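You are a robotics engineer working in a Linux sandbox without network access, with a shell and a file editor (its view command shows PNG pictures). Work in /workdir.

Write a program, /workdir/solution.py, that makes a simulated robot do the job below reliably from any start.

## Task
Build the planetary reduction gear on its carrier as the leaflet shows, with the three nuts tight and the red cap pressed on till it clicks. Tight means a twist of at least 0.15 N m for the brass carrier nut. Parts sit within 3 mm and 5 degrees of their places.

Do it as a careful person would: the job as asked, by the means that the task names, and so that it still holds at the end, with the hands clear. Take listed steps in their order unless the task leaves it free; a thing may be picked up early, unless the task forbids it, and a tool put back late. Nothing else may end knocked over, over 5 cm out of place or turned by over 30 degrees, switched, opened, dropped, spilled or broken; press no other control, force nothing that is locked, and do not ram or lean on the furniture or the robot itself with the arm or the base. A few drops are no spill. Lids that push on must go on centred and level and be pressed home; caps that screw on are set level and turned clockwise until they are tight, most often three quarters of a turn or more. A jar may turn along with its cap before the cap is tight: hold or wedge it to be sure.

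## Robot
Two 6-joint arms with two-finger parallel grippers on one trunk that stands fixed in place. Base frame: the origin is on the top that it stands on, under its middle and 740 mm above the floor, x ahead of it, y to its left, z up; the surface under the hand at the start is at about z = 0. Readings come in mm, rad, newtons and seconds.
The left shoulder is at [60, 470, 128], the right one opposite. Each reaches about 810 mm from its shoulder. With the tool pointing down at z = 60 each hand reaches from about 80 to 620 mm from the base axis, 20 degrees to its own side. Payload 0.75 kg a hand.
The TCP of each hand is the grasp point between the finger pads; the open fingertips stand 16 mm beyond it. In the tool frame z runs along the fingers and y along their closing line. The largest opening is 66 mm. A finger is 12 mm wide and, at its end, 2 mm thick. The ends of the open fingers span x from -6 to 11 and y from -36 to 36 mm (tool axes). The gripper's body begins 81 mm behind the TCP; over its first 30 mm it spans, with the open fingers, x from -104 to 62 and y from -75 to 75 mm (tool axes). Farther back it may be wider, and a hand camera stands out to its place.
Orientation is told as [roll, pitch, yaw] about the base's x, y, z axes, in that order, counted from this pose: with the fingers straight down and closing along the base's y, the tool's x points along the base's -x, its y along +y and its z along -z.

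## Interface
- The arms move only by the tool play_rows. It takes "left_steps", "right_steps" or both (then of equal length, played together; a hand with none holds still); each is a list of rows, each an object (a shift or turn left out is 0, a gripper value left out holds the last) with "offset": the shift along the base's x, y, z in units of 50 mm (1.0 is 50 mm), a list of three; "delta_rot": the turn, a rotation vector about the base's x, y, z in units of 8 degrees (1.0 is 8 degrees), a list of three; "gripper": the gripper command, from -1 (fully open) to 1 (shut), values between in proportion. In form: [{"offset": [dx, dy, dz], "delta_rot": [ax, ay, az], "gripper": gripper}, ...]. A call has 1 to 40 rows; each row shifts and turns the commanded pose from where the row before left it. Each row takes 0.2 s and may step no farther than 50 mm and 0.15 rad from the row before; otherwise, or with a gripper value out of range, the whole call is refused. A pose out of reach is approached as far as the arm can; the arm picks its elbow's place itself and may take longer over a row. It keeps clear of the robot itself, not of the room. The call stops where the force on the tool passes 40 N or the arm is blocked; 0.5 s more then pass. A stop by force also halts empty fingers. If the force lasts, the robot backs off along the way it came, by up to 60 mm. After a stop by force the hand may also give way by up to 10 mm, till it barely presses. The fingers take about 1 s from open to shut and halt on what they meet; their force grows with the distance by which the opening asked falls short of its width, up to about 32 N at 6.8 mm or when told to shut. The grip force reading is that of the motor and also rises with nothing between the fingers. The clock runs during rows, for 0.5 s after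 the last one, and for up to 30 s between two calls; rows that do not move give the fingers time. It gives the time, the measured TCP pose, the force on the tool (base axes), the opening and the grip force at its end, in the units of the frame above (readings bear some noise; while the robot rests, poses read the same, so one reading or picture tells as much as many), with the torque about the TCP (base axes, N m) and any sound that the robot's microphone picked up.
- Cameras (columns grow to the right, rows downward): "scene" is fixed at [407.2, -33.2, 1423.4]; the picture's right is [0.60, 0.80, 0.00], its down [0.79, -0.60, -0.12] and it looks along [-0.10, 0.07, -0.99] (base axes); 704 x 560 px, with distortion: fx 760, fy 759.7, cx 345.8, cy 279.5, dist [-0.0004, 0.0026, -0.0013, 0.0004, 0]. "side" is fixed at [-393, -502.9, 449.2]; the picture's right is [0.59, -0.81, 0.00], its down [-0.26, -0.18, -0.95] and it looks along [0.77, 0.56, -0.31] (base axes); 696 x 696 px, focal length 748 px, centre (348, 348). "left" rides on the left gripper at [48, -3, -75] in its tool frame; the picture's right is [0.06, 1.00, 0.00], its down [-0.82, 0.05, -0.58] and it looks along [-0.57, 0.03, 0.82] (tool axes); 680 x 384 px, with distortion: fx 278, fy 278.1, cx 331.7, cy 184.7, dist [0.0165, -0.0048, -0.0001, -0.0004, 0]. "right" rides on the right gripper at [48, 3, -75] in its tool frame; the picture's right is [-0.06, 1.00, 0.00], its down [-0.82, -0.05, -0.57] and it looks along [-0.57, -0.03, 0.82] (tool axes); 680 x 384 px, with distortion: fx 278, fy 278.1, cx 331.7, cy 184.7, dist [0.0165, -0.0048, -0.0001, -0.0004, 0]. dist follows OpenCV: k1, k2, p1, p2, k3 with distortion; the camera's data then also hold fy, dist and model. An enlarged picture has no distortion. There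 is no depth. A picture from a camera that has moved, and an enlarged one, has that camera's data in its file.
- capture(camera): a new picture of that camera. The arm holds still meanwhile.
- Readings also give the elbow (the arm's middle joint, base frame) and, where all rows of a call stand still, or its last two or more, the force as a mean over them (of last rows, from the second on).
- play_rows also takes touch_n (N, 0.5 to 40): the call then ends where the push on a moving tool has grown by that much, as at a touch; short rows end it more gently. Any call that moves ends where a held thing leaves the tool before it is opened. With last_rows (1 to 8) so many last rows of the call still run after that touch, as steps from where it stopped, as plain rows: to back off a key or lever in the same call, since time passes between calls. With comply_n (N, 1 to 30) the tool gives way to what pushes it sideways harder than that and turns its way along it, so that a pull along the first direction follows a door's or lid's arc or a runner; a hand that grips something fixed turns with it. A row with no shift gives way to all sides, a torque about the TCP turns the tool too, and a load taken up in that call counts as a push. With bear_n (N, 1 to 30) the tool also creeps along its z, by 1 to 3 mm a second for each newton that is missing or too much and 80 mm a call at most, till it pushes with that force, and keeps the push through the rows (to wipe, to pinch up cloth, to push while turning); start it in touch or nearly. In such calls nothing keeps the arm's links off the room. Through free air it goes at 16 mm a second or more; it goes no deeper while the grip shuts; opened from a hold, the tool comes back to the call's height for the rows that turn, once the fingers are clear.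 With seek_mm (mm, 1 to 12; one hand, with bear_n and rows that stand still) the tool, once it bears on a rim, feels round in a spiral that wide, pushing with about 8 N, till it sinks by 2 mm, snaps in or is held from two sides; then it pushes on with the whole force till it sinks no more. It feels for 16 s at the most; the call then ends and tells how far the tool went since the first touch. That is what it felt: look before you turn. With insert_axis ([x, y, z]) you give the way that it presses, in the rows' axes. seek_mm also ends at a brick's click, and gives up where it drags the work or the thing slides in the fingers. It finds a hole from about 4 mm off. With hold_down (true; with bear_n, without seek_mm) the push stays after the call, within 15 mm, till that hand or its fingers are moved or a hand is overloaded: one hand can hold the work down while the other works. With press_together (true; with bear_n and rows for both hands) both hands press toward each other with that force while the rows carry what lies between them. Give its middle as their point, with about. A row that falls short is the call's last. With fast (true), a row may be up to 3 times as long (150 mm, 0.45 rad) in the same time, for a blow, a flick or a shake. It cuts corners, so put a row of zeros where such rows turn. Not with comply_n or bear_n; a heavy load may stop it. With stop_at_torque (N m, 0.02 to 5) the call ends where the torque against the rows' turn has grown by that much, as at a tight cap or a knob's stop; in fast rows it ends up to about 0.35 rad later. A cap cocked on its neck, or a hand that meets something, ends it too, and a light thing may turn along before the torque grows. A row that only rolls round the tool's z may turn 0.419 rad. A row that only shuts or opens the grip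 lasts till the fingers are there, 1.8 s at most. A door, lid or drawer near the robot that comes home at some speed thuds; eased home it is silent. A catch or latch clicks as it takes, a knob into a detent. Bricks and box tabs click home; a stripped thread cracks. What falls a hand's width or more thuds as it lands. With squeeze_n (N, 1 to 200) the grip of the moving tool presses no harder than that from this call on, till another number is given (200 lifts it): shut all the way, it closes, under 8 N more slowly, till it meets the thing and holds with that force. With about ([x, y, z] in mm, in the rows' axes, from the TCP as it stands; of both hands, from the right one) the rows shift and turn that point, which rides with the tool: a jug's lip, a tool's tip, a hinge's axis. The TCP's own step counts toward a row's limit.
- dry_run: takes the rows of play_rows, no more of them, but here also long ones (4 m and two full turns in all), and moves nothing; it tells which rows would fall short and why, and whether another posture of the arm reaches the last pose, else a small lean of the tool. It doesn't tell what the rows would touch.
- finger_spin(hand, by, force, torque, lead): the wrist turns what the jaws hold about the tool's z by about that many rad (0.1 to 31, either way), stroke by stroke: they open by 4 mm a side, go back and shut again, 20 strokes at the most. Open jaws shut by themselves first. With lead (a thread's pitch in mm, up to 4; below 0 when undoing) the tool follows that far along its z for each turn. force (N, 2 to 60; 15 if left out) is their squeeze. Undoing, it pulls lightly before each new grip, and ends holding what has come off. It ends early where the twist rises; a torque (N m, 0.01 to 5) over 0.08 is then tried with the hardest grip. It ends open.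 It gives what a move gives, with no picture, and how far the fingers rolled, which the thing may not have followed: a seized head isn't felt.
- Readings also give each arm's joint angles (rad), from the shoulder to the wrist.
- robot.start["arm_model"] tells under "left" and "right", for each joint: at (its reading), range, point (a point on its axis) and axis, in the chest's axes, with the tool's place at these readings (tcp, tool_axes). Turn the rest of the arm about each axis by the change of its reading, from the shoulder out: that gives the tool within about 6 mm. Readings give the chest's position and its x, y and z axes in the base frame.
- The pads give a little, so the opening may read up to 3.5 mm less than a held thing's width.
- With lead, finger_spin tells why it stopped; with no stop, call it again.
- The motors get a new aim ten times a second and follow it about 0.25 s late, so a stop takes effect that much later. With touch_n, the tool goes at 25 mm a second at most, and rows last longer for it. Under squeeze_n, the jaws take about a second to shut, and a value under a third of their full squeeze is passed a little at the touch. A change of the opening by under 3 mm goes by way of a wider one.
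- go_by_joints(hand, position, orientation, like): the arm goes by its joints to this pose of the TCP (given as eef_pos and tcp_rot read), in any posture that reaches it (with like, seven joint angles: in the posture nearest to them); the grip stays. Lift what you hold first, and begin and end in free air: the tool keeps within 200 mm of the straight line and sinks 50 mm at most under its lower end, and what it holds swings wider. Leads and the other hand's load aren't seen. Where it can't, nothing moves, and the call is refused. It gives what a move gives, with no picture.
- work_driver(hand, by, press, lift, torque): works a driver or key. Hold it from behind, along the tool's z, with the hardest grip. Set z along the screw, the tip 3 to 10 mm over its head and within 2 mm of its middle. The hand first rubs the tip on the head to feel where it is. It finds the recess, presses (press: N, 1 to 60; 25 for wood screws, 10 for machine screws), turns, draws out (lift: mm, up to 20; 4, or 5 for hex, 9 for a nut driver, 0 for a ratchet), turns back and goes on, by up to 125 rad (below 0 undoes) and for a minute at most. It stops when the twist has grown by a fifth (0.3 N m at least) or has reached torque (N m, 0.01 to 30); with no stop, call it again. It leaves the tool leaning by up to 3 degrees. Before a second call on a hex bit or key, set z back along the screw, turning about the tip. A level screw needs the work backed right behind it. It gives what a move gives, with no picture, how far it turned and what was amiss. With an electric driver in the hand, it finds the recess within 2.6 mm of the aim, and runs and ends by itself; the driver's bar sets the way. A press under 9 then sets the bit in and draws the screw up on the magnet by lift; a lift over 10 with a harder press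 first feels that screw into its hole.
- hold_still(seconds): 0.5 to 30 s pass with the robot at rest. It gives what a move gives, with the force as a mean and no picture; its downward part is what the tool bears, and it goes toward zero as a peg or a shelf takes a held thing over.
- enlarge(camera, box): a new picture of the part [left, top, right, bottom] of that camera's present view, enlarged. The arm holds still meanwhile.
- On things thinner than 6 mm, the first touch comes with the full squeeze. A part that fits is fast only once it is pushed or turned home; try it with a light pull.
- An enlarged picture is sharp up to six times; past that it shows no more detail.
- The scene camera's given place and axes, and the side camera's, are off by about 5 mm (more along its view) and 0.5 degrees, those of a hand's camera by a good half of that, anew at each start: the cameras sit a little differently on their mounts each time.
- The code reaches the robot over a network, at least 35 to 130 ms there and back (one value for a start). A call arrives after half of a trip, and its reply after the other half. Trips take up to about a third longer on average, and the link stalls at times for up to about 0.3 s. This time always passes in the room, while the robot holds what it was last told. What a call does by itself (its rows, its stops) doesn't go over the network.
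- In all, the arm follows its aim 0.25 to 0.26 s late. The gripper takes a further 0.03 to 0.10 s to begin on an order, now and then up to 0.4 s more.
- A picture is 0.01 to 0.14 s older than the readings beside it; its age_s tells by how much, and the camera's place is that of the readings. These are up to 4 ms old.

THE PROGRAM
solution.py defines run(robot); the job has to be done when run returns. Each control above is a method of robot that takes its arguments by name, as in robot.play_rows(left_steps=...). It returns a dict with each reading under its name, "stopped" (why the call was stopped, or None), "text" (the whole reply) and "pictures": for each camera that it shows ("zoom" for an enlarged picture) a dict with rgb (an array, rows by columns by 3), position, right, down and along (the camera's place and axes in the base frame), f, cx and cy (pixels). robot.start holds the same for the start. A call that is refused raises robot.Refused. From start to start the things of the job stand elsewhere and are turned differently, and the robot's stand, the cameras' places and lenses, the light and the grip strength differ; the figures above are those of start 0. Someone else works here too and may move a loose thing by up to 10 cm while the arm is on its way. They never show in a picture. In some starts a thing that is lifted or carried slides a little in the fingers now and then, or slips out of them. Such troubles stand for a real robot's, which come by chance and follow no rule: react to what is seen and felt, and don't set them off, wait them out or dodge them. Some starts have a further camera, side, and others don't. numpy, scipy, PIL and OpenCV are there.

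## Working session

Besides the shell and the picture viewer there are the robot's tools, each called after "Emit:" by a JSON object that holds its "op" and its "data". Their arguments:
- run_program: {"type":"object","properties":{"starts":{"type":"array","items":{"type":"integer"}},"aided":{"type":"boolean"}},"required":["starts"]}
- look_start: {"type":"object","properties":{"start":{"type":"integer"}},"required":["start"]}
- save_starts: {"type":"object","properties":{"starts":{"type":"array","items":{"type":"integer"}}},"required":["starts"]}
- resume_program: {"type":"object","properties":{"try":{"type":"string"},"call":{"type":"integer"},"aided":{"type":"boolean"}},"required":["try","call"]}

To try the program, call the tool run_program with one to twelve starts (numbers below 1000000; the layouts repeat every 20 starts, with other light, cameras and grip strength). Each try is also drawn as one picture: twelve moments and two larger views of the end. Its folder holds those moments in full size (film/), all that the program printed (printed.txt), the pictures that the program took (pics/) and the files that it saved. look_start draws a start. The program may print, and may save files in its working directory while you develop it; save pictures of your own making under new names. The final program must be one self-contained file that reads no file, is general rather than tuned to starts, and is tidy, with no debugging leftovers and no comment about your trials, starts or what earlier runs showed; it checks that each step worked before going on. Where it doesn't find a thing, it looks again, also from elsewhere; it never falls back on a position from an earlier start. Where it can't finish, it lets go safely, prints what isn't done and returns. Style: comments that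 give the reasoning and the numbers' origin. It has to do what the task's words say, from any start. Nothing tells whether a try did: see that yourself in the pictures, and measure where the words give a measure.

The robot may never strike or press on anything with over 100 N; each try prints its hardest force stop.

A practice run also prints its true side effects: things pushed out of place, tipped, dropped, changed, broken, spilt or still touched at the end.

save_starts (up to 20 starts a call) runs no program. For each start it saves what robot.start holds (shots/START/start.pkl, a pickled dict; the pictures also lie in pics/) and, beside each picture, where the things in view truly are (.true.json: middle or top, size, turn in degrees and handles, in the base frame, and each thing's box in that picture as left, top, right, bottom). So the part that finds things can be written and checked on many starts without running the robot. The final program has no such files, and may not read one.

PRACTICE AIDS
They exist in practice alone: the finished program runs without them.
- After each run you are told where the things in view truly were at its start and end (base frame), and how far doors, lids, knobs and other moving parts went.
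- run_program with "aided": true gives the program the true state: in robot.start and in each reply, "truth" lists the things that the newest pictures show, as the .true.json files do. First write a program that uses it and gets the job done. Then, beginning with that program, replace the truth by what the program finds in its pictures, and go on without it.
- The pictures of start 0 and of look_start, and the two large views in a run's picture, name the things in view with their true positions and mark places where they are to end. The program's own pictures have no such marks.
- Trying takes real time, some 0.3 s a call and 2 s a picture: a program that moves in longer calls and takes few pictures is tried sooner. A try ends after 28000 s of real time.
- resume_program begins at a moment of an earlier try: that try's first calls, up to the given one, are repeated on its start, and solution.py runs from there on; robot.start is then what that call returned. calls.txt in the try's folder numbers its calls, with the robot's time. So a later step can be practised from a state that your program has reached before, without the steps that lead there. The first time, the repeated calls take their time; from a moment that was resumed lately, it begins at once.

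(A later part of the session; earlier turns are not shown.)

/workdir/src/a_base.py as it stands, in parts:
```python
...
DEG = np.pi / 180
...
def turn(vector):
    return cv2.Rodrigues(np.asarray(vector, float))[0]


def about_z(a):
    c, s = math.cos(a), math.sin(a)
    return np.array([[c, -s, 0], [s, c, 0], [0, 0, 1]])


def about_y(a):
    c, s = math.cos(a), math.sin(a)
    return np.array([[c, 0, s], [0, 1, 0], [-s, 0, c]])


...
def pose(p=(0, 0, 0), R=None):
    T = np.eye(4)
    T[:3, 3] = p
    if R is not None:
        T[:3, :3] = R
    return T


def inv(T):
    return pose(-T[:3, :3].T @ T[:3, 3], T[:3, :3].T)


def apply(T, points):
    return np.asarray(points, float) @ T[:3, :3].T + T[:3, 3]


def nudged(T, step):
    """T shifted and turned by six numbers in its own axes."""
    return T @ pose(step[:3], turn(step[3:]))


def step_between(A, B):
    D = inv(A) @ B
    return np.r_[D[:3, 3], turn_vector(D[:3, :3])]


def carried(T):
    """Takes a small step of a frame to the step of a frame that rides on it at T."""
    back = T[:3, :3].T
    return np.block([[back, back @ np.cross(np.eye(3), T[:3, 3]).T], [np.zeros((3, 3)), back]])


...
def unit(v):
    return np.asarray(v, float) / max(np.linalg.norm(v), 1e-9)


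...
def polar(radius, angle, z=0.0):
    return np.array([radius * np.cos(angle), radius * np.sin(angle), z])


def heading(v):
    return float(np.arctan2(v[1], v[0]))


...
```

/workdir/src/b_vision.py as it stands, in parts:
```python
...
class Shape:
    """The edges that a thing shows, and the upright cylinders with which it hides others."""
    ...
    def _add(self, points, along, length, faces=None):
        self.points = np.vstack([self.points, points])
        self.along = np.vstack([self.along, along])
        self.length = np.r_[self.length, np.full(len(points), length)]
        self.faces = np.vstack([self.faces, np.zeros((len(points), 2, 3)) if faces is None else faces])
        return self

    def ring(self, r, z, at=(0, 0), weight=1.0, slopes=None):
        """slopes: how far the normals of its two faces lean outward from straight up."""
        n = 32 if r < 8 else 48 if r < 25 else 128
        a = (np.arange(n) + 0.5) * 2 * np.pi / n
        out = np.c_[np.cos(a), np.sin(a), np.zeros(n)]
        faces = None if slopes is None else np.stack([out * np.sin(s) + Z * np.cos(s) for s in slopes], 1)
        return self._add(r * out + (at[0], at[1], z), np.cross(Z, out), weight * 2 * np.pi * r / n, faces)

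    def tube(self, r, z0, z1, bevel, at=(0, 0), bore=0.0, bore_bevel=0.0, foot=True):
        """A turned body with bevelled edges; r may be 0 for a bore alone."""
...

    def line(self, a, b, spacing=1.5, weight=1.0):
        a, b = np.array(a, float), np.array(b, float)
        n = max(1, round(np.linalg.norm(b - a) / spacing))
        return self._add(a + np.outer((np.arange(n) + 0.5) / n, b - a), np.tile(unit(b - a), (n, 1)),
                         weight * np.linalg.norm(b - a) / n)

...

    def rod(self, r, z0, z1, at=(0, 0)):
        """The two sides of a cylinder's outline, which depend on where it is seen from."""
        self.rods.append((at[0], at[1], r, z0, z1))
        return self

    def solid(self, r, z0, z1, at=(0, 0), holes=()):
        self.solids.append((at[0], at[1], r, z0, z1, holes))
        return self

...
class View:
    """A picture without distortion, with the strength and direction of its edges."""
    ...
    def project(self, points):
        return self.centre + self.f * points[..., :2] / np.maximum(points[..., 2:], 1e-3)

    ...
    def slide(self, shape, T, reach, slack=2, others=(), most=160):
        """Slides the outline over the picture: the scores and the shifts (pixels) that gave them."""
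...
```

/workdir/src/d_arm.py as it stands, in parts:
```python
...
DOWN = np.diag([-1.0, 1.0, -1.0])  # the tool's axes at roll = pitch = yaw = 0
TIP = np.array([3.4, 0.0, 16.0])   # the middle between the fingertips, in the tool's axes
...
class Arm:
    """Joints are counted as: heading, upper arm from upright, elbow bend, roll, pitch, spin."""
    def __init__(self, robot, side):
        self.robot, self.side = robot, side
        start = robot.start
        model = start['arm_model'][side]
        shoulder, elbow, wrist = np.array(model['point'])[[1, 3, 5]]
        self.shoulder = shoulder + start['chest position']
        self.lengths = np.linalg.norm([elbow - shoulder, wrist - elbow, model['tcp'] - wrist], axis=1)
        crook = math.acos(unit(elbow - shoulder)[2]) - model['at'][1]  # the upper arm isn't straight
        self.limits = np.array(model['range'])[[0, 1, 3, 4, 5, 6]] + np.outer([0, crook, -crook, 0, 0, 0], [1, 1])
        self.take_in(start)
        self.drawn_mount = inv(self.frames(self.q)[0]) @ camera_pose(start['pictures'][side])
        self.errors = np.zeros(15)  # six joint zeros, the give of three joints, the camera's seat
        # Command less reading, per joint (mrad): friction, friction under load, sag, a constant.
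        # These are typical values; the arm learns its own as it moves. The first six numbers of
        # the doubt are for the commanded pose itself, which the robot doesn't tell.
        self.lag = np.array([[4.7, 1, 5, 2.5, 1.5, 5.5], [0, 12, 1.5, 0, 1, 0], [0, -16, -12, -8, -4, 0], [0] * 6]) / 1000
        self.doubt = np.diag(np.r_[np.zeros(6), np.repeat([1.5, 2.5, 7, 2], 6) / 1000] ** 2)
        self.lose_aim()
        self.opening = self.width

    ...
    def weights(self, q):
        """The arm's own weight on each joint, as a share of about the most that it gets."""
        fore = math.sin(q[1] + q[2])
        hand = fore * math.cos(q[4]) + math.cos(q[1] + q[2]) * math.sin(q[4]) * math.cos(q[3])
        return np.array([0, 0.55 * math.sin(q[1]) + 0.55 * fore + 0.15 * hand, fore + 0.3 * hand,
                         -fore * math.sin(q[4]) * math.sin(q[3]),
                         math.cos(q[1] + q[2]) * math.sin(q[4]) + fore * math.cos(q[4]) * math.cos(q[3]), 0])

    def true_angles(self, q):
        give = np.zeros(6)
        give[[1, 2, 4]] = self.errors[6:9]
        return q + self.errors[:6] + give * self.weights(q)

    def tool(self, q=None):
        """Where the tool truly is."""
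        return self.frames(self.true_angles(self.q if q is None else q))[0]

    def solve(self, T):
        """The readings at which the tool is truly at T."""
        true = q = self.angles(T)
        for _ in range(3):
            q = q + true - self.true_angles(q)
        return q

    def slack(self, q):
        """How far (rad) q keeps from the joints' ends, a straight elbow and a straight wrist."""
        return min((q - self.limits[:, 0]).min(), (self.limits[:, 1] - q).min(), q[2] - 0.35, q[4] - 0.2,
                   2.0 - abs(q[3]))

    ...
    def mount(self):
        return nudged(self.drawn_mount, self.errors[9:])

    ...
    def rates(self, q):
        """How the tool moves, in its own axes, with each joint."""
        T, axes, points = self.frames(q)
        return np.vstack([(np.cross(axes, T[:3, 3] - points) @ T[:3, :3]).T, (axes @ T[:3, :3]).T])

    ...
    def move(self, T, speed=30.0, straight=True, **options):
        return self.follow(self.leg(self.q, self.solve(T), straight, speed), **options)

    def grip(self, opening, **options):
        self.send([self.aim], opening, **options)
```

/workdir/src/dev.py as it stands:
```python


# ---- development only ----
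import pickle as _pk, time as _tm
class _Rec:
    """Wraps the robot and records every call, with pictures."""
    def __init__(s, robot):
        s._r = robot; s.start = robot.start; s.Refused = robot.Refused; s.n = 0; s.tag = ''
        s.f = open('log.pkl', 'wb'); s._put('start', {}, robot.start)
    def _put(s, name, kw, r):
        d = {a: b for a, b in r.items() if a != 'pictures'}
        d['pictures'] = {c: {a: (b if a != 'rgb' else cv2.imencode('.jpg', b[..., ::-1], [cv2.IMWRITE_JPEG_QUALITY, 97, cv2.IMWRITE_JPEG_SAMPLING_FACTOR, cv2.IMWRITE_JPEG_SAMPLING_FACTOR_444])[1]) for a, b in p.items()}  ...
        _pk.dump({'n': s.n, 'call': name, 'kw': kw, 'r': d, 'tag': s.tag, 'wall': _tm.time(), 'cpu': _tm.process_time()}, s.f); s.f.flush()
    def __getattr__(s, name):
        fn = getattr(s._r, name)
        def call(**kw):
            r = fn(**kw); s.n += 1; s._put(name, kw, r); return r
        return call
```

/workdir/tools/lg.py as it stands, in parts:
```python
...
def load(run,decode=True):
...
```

View /workdir/view/a.png

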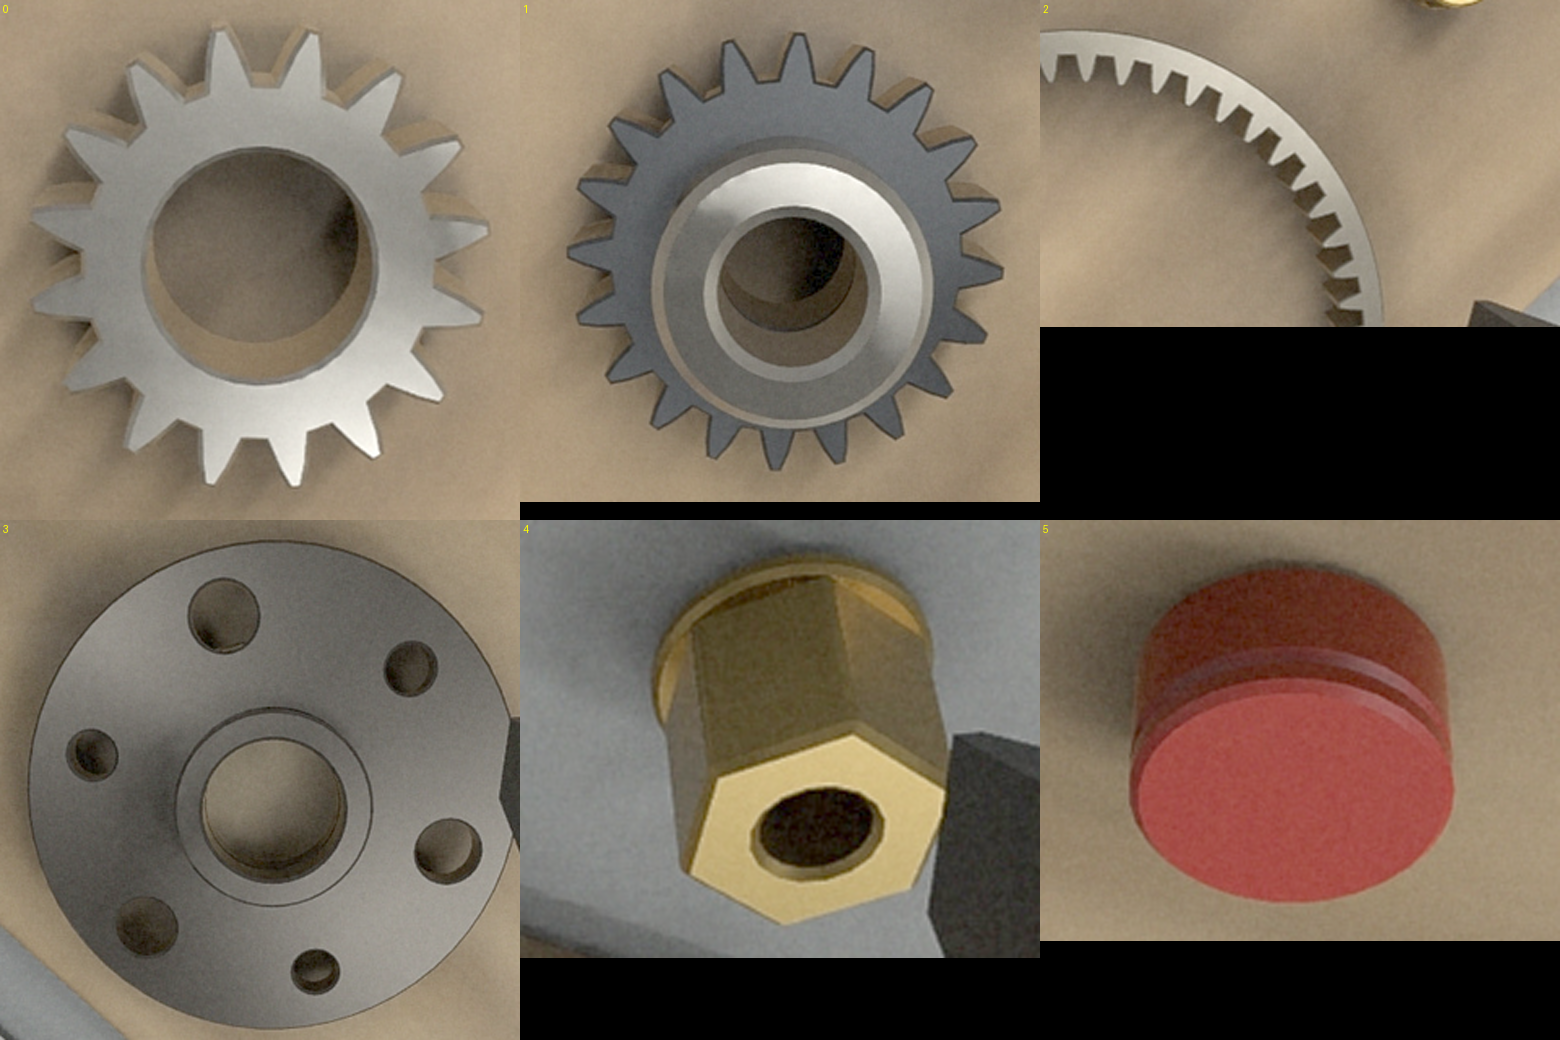

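```bash
cd /workdir; python - <<'E'
s=open('/workdir/src/b_vision.py').read()
a=s.index("    def line(self"); b=s.index("    def rod(self")
s=s[:a]+'''    def line(self, a, b, n=6, faces=None, weight=1.0):
        a, b = np.array(a, float), np.array(b, float)
        return self._add(a + np.outer((np.arange(n) + 0.5) / n, b - a), np.tile(unit(b - a), (n, 1)),
                         weight * np.linalg.norm(b - a) / n, None if faces is None else np.tile(faces, (n, 1, 1)))

    def block(self, corners, z0, z1, n=6, weight=1.0):
        """A prism on corners that run anticlockwise."""
        corners = [np.array([x, y, 0.0]) for x, y, *_ in corners]
        walls = [unit(np.cross(b - a, Z)) for a, b in zip(corners, corners[1:] + corners[:1])]
        for k, (a, b) in enumerate(zip(corners, corners[1:] + corners[:1])):
            self.line(a + z1 * Z, b + z1 * Z, n, (walls[k], Z), weight)
            self.line(a + z0 * Z, b + z0 * Z, n, (walls[k], walls[k]), weight / 2)
            self.line(a + z0 * Z, a + z1 * Z, 8, (walls[k - 1], walls[k]), weight / 2)
        return self

    def teeth(self, count, z, flank, face=1):
        """A gear's face; flank lists (radius, half thickness) from a tooth's root to its tip."""
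        side = [(r, math.asin(half / r)) for r, half in flank]
        tooth = [(r, -a) for r, a in side] + side[::-1]
        corners = [polar(r, a + 2 * np.pi * k / count, z) for k in range(count) for r, a in tooth]
        for a, b in zip(corners, corners[1:] + corners[:1]):
            self.line(a, b, 1, (face * Z, face * Z))
        return self

'''+s[b:]
open('/workdir/src/b_vision.py','w').write(s)
E
cat > /tmp/shapes.py <<'E'
def carrier_shape():
    s = Shape().ring(65.74, 0).ring(65.74, -13.56, weight=0.3).solid(65.74, -13.56, 0)
    s.tube(6.93, 0, 48.33, 1.13, foot=False)
    for k in range(3):
        s.ring(6.58, 0, polar(40.5, k * 120 * DEG))
        at = polar(40.5, (60 + k * 120) * DEG)
        s.rod(7.45, 0, 19.57, at).ring(7.45, 19.57, at).solid(7.45, 0, 19.57, at)
        s.rod(3.94, 19.57, 41.47, at).ring(3.02, 42.39, at).solid(3.94, 19.57, 41.47, at)
    corners = [(1, 1), (-1, 1), (-1, -1), (1, -1)]
    for (a, b), (c, d) in zip(corners, corners[1:] + corners[:1]):
        s.line((59.66 * a, 59.66 * b, -19.68), (59.66 * c, 59.66 * d, -19.68), 40)
        s.ring(4.64, -19.68, (52.11 * a, 52.11 * b))
    return s
CARRIER = carrier_shape()
CARRIER_TOP = 42.0

def finger_shape(opening):
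    s = Shape()
    for side in (-1, 1):
        y = opening / 2 - 0.12
        outer, near, far = np.array([(8.4, y + 1.49, 16), (8.34, y, 16), (-1.68, y, 16)]) * (1, side, 1)
        s.line(outer, near, 3).line(near, far, 14)
        s.line(outer, outer + 25 * np.array([0.189, 0.479 * side, -1]), 30)
        s.line(far, far + 25 * np.array([-0.352, 0.096 * side, -1]), 30)
    return s

def finger_body(opening, heights):
    """Corners of both fingers at these heights over their tips: [finger, height, corner]."""
    s = np.asarray(heights, float)
    xs, ys = (-1.7 - 0.352 * s, 8.4 + 0.189 * s), (0.096 * s, 1.5 + 0.479 * np.minimum(s, 55))
    one = np.stack([np.c_[x, opening / 2 + y, 16 - s] for x in xs for y in ys], 1)
    return np.array([one, one * (1, -1, 1)])
E
cat > /tmp/look.py <<'E'
def look(arm, centre=None, size=None):
    """The hand camera's picture, enlarged round centre so that it shows size (mm) across."""
    T = arm.tool() @ arm.mount
    lens = arm.robot.start['pictures'][arm.side]
    if centre is None:
        reply = arm.robot.capture(camera=arm.side)
    else:
        frame = np.array(lens['rgb'].shape[1::-1], float)
        P = apply(inv(T), centre)
        half = frame / 2 * np.clip(lens['f'] * size * np.linalg.norm(P) / P[2] ** 2 / frame[1], 1 / 6, 0.99)
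        middle = np.clip(np.array([lens['cx'], lens['cy']]) + lens['f'] * P[:2] / P[2], half, frame - half)
        reply = arm.robot.enlarge(camera=arm.side, box=[float(v) for v in (*(middle - half), *(middle + half))])
    view = View(next(iter(reply['pictures'].values())), T)
    mask_fingers(view, arm.mount, arm.width)
    return view

def mask_fingers(view, mount, opening):
    for finger in finger_body(opening, [0, 55, 75]):
        hull = cv2.convexHull(view.project(apply(inv(mount), finger.reshape(-1, 3))).astype(np.int32))
        cv2.fillConvexPoly(view.blind, hull, 1)
        cv2.polylines(view.blind, [hull], True, 1, int(view.f / 100) + 5)

def viewpoint(arm, target, distance, yaw, tilt=0.0, lean=0.0, off=18 * DEG):
    """The tool's pose from which the camera sees target this far away, clear of the fingertips."""
    R = about_z(yaw) @ turn(lean * X) @ about_y(tilt) @ DOWN
    return pose(target - R @ (arm.mount[:3, 3] + distance * np.array([-np.sin(off), 0, np.cos(off)])), R)

def shifted(view, T, pixels):
    T = T.copy()
    T[:2, 3] += pixels * T[2, 3] / view.f
    return T

LOOSE = [10, 10, 10, 0.1, 0.1, 0.1]
PRIOR = np.r_[[0.05] * 6, [0.002] * 3, [2.5] * 3, [0.005] * 3]

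def calibrate(arms, sightings, carrier):
    """Least squares over both arms' errors and the carrier's pose, which is level at a known height."""
    for _ in range(6):
        level = pose((*carrier[:2, 3], CARRIER_TOP), about_z(heading(carrier[:, 0])))
        x = np.r_[arms[0].errors, arms[1].errors, step_between(level, carrier)]
        A = np.diag(1 / np.r_[PRIOR, PRIOR, 100, 100, 0.1, 0.0003, 0.0003, 0.3] ** 2)
        b = -A @ x
        misses = []
        for arm, q, fit in sightings:
            H, first = np.zeros((6, 36)), 15 * arms.index(arm)
            seen = arm.mount @ fit.T
            H[:, first + 9:first + 15] = carried(fit.T)
            noise = fit.covariance + np.diag(np.repeat([0.1, 0.0003], 3) ** 2)
            if q is None:
                miss = step_between(np.eye(4), seen)
            else:
                joints = carried(seen) @ arm.rates(arm.true_angles(q))
                H[:, first:first + 6] = joints
                H[:, first + 6:first + 9] = (joints * arm.weights(q))[:, [1, 2, 4]]
                H[:, 30:] = -np.eye(6)
                noise = noise + carried(seen) @ np.diag(np.repeat([0.15, 0.001], 3) ** 2) @ carried(seen).T
                miss = step_between(carrier, arm.tool(q) @ seen)
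            weight = np.linalg.inv(noise)
            misses.append((miss, miss @ weight @ miss))
            weight /= 1 + (miss @ weight @ miss / 30 if _ > 2 else 0)
            A += H.T @ weight @ H
            b -= H.T @ weight @ miss
        change = np.linalg.solve(A, b)
        arms[0].errors, arms[1].errors, carrier = x[:15] + change[:15], x[15:30] + change[15:30], nudged(carrier, change[30:])
    return carrier, misses

def find_fingers(arm, view):
    view.blind[:] = 0
    shape, T = finger_shape(arm.width), inv(arm.mount)
    scores, shifts = view.slide(shape, T, int(view.f * 0.07), 1 + int(view.f / 500))
    return view.fit(shape, shifted(view, T, shifts[scores.argmax()]), [4, 4, 4, 0.01, 0.01, 0.01], 6)

def find_carrier(view, guess, reach):
    tries = []
    yaws, heights = ((0, -0.06, 0.06, -0.12, 0.12), (0, -15, 15)) if reach > 20 else ((0,), (0,))
    for yaw in yaws:
        for height in heights:
            T = inv(view.T) @ guess @ pose(height * Z, about_z(yaw))
            scores, shifts = view.slide(CARRIER, T, int(reach * view.f / T[2, 3]), 3)
            tries.append((scores.max(), shifted(view, T, shifts[scores.argmax()])))
    tries.sort(key=lambda t: -t[0])
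    best = max((view.fit(CARRIER, T, LOOSE, 8) for _, T in tries[:4]), key=lambda fit: fit.score)
    return view.fit(CARRIER, best.T, LOOSE, 3)
E
cat > /tmp/exp.py <<'E'
def run(robot):
    import pickle
    np.set_printoptions(precision=2,suppress=True,linewidth=200)
    robot=_Rec(robot); arms=L,R=[Arm(robot,s) for s in('left','right')]; S=[]; meta=[]
    carrier=pose([275,100,42]); out=open('out.txt','w')
    def shot(a,c,size,tag):
        robot.tag=tag; v=look(a,c,size); meta.append((tag,a.side,a.q.copy(),a.width)); return v
    def go(a,T):
        q=a.solve(T)
        if a.slack(q)<0 or T[2,3]<85: print('no',T[:3,3],q,file=out); return False
        a.move(T,45,False); print('move err',a.tool()[:3,3]-T[:3,3],file=out); return True
    def bearing(a,p): return heading(np.array(p)-a.shoulder)
    for a,sg in((R,-1),(L,1)):
        go(a,pose([300,380*sg,260],about_z(-.4*sg)@about_y(.5)@DOWN))
        for w in(66,20):
            a.grip(w); v=shot(a,apply(a.tool(),TIP),w*.56+22,'fingers'); f=find_fingers(a,v); S.append((a,None,f)); print('finger',f.score,file=out)
            carrier,m=calibrate(arms,S,carrier)
        a.grip(66)
    plans={L:[(330,0,.3,0),(220,-1.2,.1,0),(230,1.2,.1,0),(300,0,-.35,0),(260,-2.2,-.1,0),(280,.3,.2,.45),(280,-.3,.2,-.45),(200,0,0,0)],
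           R:[(360,0,-.2,0),(280,0,-.3,0),(420,.3,-.6,0),(400,-.5,-.6,.2),(330,.8,-.3,-.4),(330,-.8,-.3,.4),(480,0,-.7,0)]}
    for a in arms:
        first=True
        for d,yaw,tilt,lean in plans[a]:
            c=carrier[:3,3]
            if not go(a,viewpoint(a,c,d,bearing(a,c)+yaw,tilt,lean)): continue
            v=shot(a,c,290 if first else 175,'carrier'); f=find_carrier(v,carrier,75 if first else 15); first=False
            print(a.side,round(f.score,2),step_between(carrier,v.T@f.T)*[1,1,1,57,57,57],file=out)
            if f.score>.3: S.append((a,a.q.copy(),f)); carrier,m=calibrate(arms,S,carrier)
        go(a,pose([300,380*(1 if a is L else -1),260],about_z(-.4 if a is L else .4)@DOWN))
    for a in arms: print(a.side,a.errors[:9]/DEG,a.errors[9:12],a.errors[12:]/DEG)
    print(carrier[:3,3],heading(carrier[:,0])/DEG,np.array([x[1] for x in m]))
    for x in m: print(x[0]*[1,1,1,57,57,57],file=out)
    pickle.dump(([(a.side,q,f.T,f.covariance,f.score) for a,q,f in S],[a.errors for a in arms],carrier),open('cal.pkl','wb'))
    for a,items in((L,[('planet',[239,198,20],60),('sun',[420,125,30],70),('thrust',[420,35,23],55),('cage',[288,310,20],40),('annulus',[401,236,22],150),('lean',[163,310,15],70),('board',[180,450,12],200),('board',[480,450,12],200),('cleats',[250,75,20],230)]),
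                   (R,[('cover',[403,-85,28],125),('washer',[295,-113,23],45),('socket',[227,-113,20],45),('pin',[362,-235,30],55),('cap',[420,-255,20],70),('nut',[150,-230,10],100),('nut2',[480,-280,10],90),('board',[180,-280,12],200),('board',[480,-280,12],200)])):
        for name,p,size in items:
            p=np.array(p,float)
            for yaw,tilt in([(0,.25),(1.2,-.3),(-1.2,-.3)] if name not in('board','cleats','lean') else [(0,.1)]):
                if go(a,viewpoint(a,p,300 if size>170 else 220 if size>100 else 175,bearing(a,p)+yaw,tilt)): shot(a,p,size,name)
        go(a,pose([300,380*(1 if a is L else -1),260],about_z(-.4 if a is L else .4)@DOWN))
    pickle.dump(meta,open('meta.pkl','wb'))
E
cat src/a_base.py src/b_vision.py /tmp/shapes.py src/d_arm.py /tmp/look.py /tmp/exp.py src/dev.py > solution.py; python - <<'E'
exec(open('/workdir/solution.py').read())
import pickle
class R: start=pickle.load(open('/workdir/shots/4/start.pkl','rb'))
np.set_printoptions(precision=2,suppress=True)
arms=[Arm(R,s) for s in('left','right')]
c=np.array([250,75,42.])
for a,pl in zip(arms,([(330,0,.3,0),(220,-1.2,.1,0),(230,1.2,.1,0),(300,0,-.35,0),(260,-2.2,-.1,0),(280,.3,.2,.45),(280,-.3,.2,-.45),(200,0,0,0)],[(360,0,-.2,0),(280,0,-.3,0),(420,.3,-.6,0),(400,-.5,-.6,.2),(330,.8,-.3,-.4),(330,-.8,-.3,.4),(480,0,-.7,0)])):
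    for d,yaw,tilt,lean in pl:
        T=viewpoint(a,c,d,heading(c-a.shoulder)+yaw,tilt,lean); q=a.solve(T); print(T[:3,3],q,round(a.slack(q),2))
    v=View(R.start['pictures'][a.side]); f=find_fingers(a,v); print(f.score,step_between(np.eye(4),a.mount@f.T))
    print(calibrate(arms,[(a,None,f)],pose(c))[1],a.errors)
E
```

```text
[259.98  58.98 285.26] [-1.12  0.98  0.    0.    2.46  0.01] -0.35
[255.99  78.39 176.65] [-1.15  0.5   1.14  0.09  1.54  1.17] 0.66
[241.18  76.38 186.42] [-1.1   0.48  1.14 -0.09  1.56 -1.17] 0.64
[202.55 178.44 223.38] [-1.11 -0.14  1.78 -0.    1.15  0.01] 0.95
[298.11  64.1  209.28] [-1.01  0.66  0.79 -0.08  1.76  2.3 ] 0.44
[189.48  18.73 217.8 ] [-1.4   1.12  0.    0.38  2.41 -0.38] -0.35
[335.4   87.67 216.01] [-0.84  1.12  0.   -0.38  2.41  0.39] -0.35
[245.88  88.32 156.3 ] [-1.12  0.43  1.3   0.    1.41  0.  ] 0.79
0.9550526564026958 [-1.    0.49 -0.33 -0.    0.    0.  ]
[(array([ 0.  ,  0.04, -0.  ,  0.  ,  0.  ,  0.  ]), np.float64(0.1349059160298995))] [ 0.    0.    0.    0.    0.    0.    0.    0.    0.   -0.45 -1.07 -0.32
 -0.    0.   -0.  ]
[215.29 -34.59 291.04] [ 1.23  0.45  0.83  0.    1.65 -0.01] 0.48
[222.47 -13.99 212.95] [ 1.23  0.42  1.16  0.    1.26 -0.01] 0.81
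[ 244.41 -175.3   263.26] [ 0.79 -0.14  1.72  0.44  1.14 -0.85] 0.94
[ 106.11 -115.51  246.23] [ 1.63 -0.15  1.79 -0.41  1.    1.1 ] 0.8
[233.59 -69.57 238.38] [ 1.17  0.14  1.49 -0.02  1.02 -0.92] 0.82
[175.52 -53.96 235.8 ] [1.29 0.12 1.52 0.03 1.01 0.91] 0.81
[ 147.05 -230.25  268.87] [ 1.21 -0.59  2.03  0.02  1.   -0.03] 0.8
0.93384472127707 [-0.49 -1.8  -0.4  -0.    0.    0.  ]
[(array([-0.,  0., -0., -0.,  0.,  0.]), np.float64(0.06151082100867847))] [ 0.    0.    0.    0.    0.    0.    0.    0.    0.    1.68 -0.73 -0.02
 -0.    0.   -0.  ]
```

```bash
cd /workdir && ls -la . src tools runs && cat src/a_base.py
```

```text
.:
total 76
drwxr-xr-x  9 agent agent  4096 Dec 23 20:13 .
drwxr-xr-x 22 root  root   4096 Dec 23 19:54 ..
drwxr-xr-x  2 agent agent  4096 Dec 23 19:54 pics
drwxr-xr-x 18 agent agent  4096 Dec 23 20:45 runs
drwxr-xr-x 22 agent agent  4096 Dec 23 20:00 shots
-rw-r--r--  1 agent agent 35942 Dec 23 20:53 solution.py
drwxr-xr-x  2 agent agent  4096 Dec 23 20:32 src
drwxr-xr-x  3 agent agent  4096 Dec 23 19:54 start0
drwxr-xr-x  2 agent agent  4096 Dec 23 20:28 tools
drwxr-xr-x  2 agent agent  4096 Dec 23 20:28 view

runs:
total 72
drwxr-xr-x 18 agent agent 4096 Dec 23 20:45 .
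drwxr-xr-x  9 agent agent 4096 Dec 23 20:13 ..
drwxr-xr-x  4 agent agent 4096 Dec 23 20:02 002_start4
drwxr-xr-x  4 agent agent 4096 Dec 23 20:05 003_start0
drwxr-xr-x  4 agent agent 4096 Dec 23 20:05 003_start1
drwxr-xr-x  4 agent agent 4096 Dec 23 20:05 003_start2
drwxr-xr-x  4 agent agent 4096 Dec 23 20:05 003_start3
drwxr-xr-x  4 agent agent 4096 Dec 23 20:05 003_start5
drwxr-xr-x  4 agent agent 4096 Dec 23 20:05 003_start6
drwxr-xr-x  4 agent agent 4096 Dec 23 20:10 004_start24
drwxr-xr-x  4 agent agent 4096 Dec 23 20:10 004_start4
drwxr-xr-x  4 agent agent 4096 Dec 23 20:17 005_start24
drwxr-xr-x  4 agent agent 4096 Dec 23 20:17 005_start4
drwxr-xr-x  4 agent agent 4096 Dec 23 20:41 006_start1
drwxr-xr-x  4 agent agent 4096 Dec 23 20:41 006_start2
drwxr-xr-x  4 agent agent 4096 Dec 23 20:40 006_start24
drwxr-xr-x  4 agent agent 4096 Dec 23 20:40 006_start4
drwxr-xr-x  4 agent agent 4096 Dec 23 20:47 007_start4

src:
total 44
drwxr-xr-x 2 agent agent  4096 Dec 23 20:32 .
drwxr-xr-x 9 agent agent  4096 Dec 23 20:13 ..
-rw-r--r-- 1 agent agent  2079 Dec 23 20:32 a_base.py
-rw-r--r-- 1 agent agent 14420 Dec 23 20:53 b_vision.py
-rw-r--r-- 1 agent agent  9433 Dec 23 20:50 d_arm.py
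-rw-r--r-- 1 agent agent   998 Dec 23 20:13 dev.py

tools:
total 36
drwxr-xr-x 2 agent agent 4096 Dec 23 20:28 .
drwxr-xr-x 9 agent agent 4096 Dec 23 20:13 ..
-rw-r--r-- 1 agent agent 1108 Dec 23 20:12 kin.py
-rw-r--r-- 1 agent agent  672 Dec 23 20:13 lg.py
-rw-r--r-- 1 agent agent  750 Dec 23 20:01 mont.py
-rw-r--r-- 1 agent agent  454 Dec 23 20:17 show.py
-rw-r--r-- 1 agent agent  440 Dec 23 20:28 truth.py
-rw-r--r-- 1 agent agent 4404 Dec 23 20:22 vz.py
import math

import cv2
import numpy as np
from scipy.spatial.transform import Rotation

cv2.setNumThreads(1)
X, Y, Z = np.eye(3)
DEG = np.pi / 180


# --------------------------------------------------------------------------------------------
# Poses: 4 x 4 matrices, mm and rad
# --------------------------------------------------------------------------------------------

def turn(vector):
    return cv2.Rodrigues(np.asarray(vector, float))[0]


def about_z(a):
    c, s = math.cos(a), math.sin(a)
    return np.array([[c, -s, 0], [s, c, 0], [0, 0, 1]])


def about_y(a):
    c, s = math.cos(a), math.sin(a)
    return np.array([[c, 0, s], [0, 1, 0], [-s, 0, c]])


def turn_vector(R):
    return Rotation.from_matrix(R).as_rotvec()


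def pose(p=(0, 0, 0), R=None):
    T = np.eye(4)
    T[:3, 3] = p
    if R is not None:
        T[:3, :3] = R
    return T


def inv(T):
    return pose(-T[:3, :3].T @ T[:3, 3], T[:3, :3].T)


def apply(T, points):
    return np.asarray(points, float) @ T[:3, :3].T + T[:3, 3]


def nudged(T, step):
    """T shifted and turned by six numbers in its own axes."""
    return T @ pose(step[:3], turn(step[3:]))


def step_between(A, B):
    D = inv(A) @ B
    return np.r_[D[:3, 3], turn_vector(D[:3, :3])]


def carried(T):
    """Takes a small step of a frame to the step of a frame that rides on it at T."""
    back = T[:3, :3].T
    return np.block([[back, back @ np.cross(np.eye(3), T[:3, 3]).T], [np.zeros((3, 3)), back]])


def between(A, B, share):
    step = share * step_between(A, B)
    return nudged(A, step)


def unit(v):
    return np.asarray(v, float) / max(np.linalg.norm(v), 1e-9)


def wrap(a, period=2 * np.pi):
    return (a + period / 2) % period - period / 2


def polar(radius, angle, z=0.0):
    return np.array([radius * np.cos(angle), radius * np.sin(angle), z])


def heading(v):
    return float(np.arctan2(v[1], v[0]))


def align(a, b):
    """The smallest turn that takes direction a to direction b."""
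    axis = np.cross(a, b)
    return turn(unit(axis) * np.arctan2(np.linalg.norm(axis), np.dot(a, b)))
```

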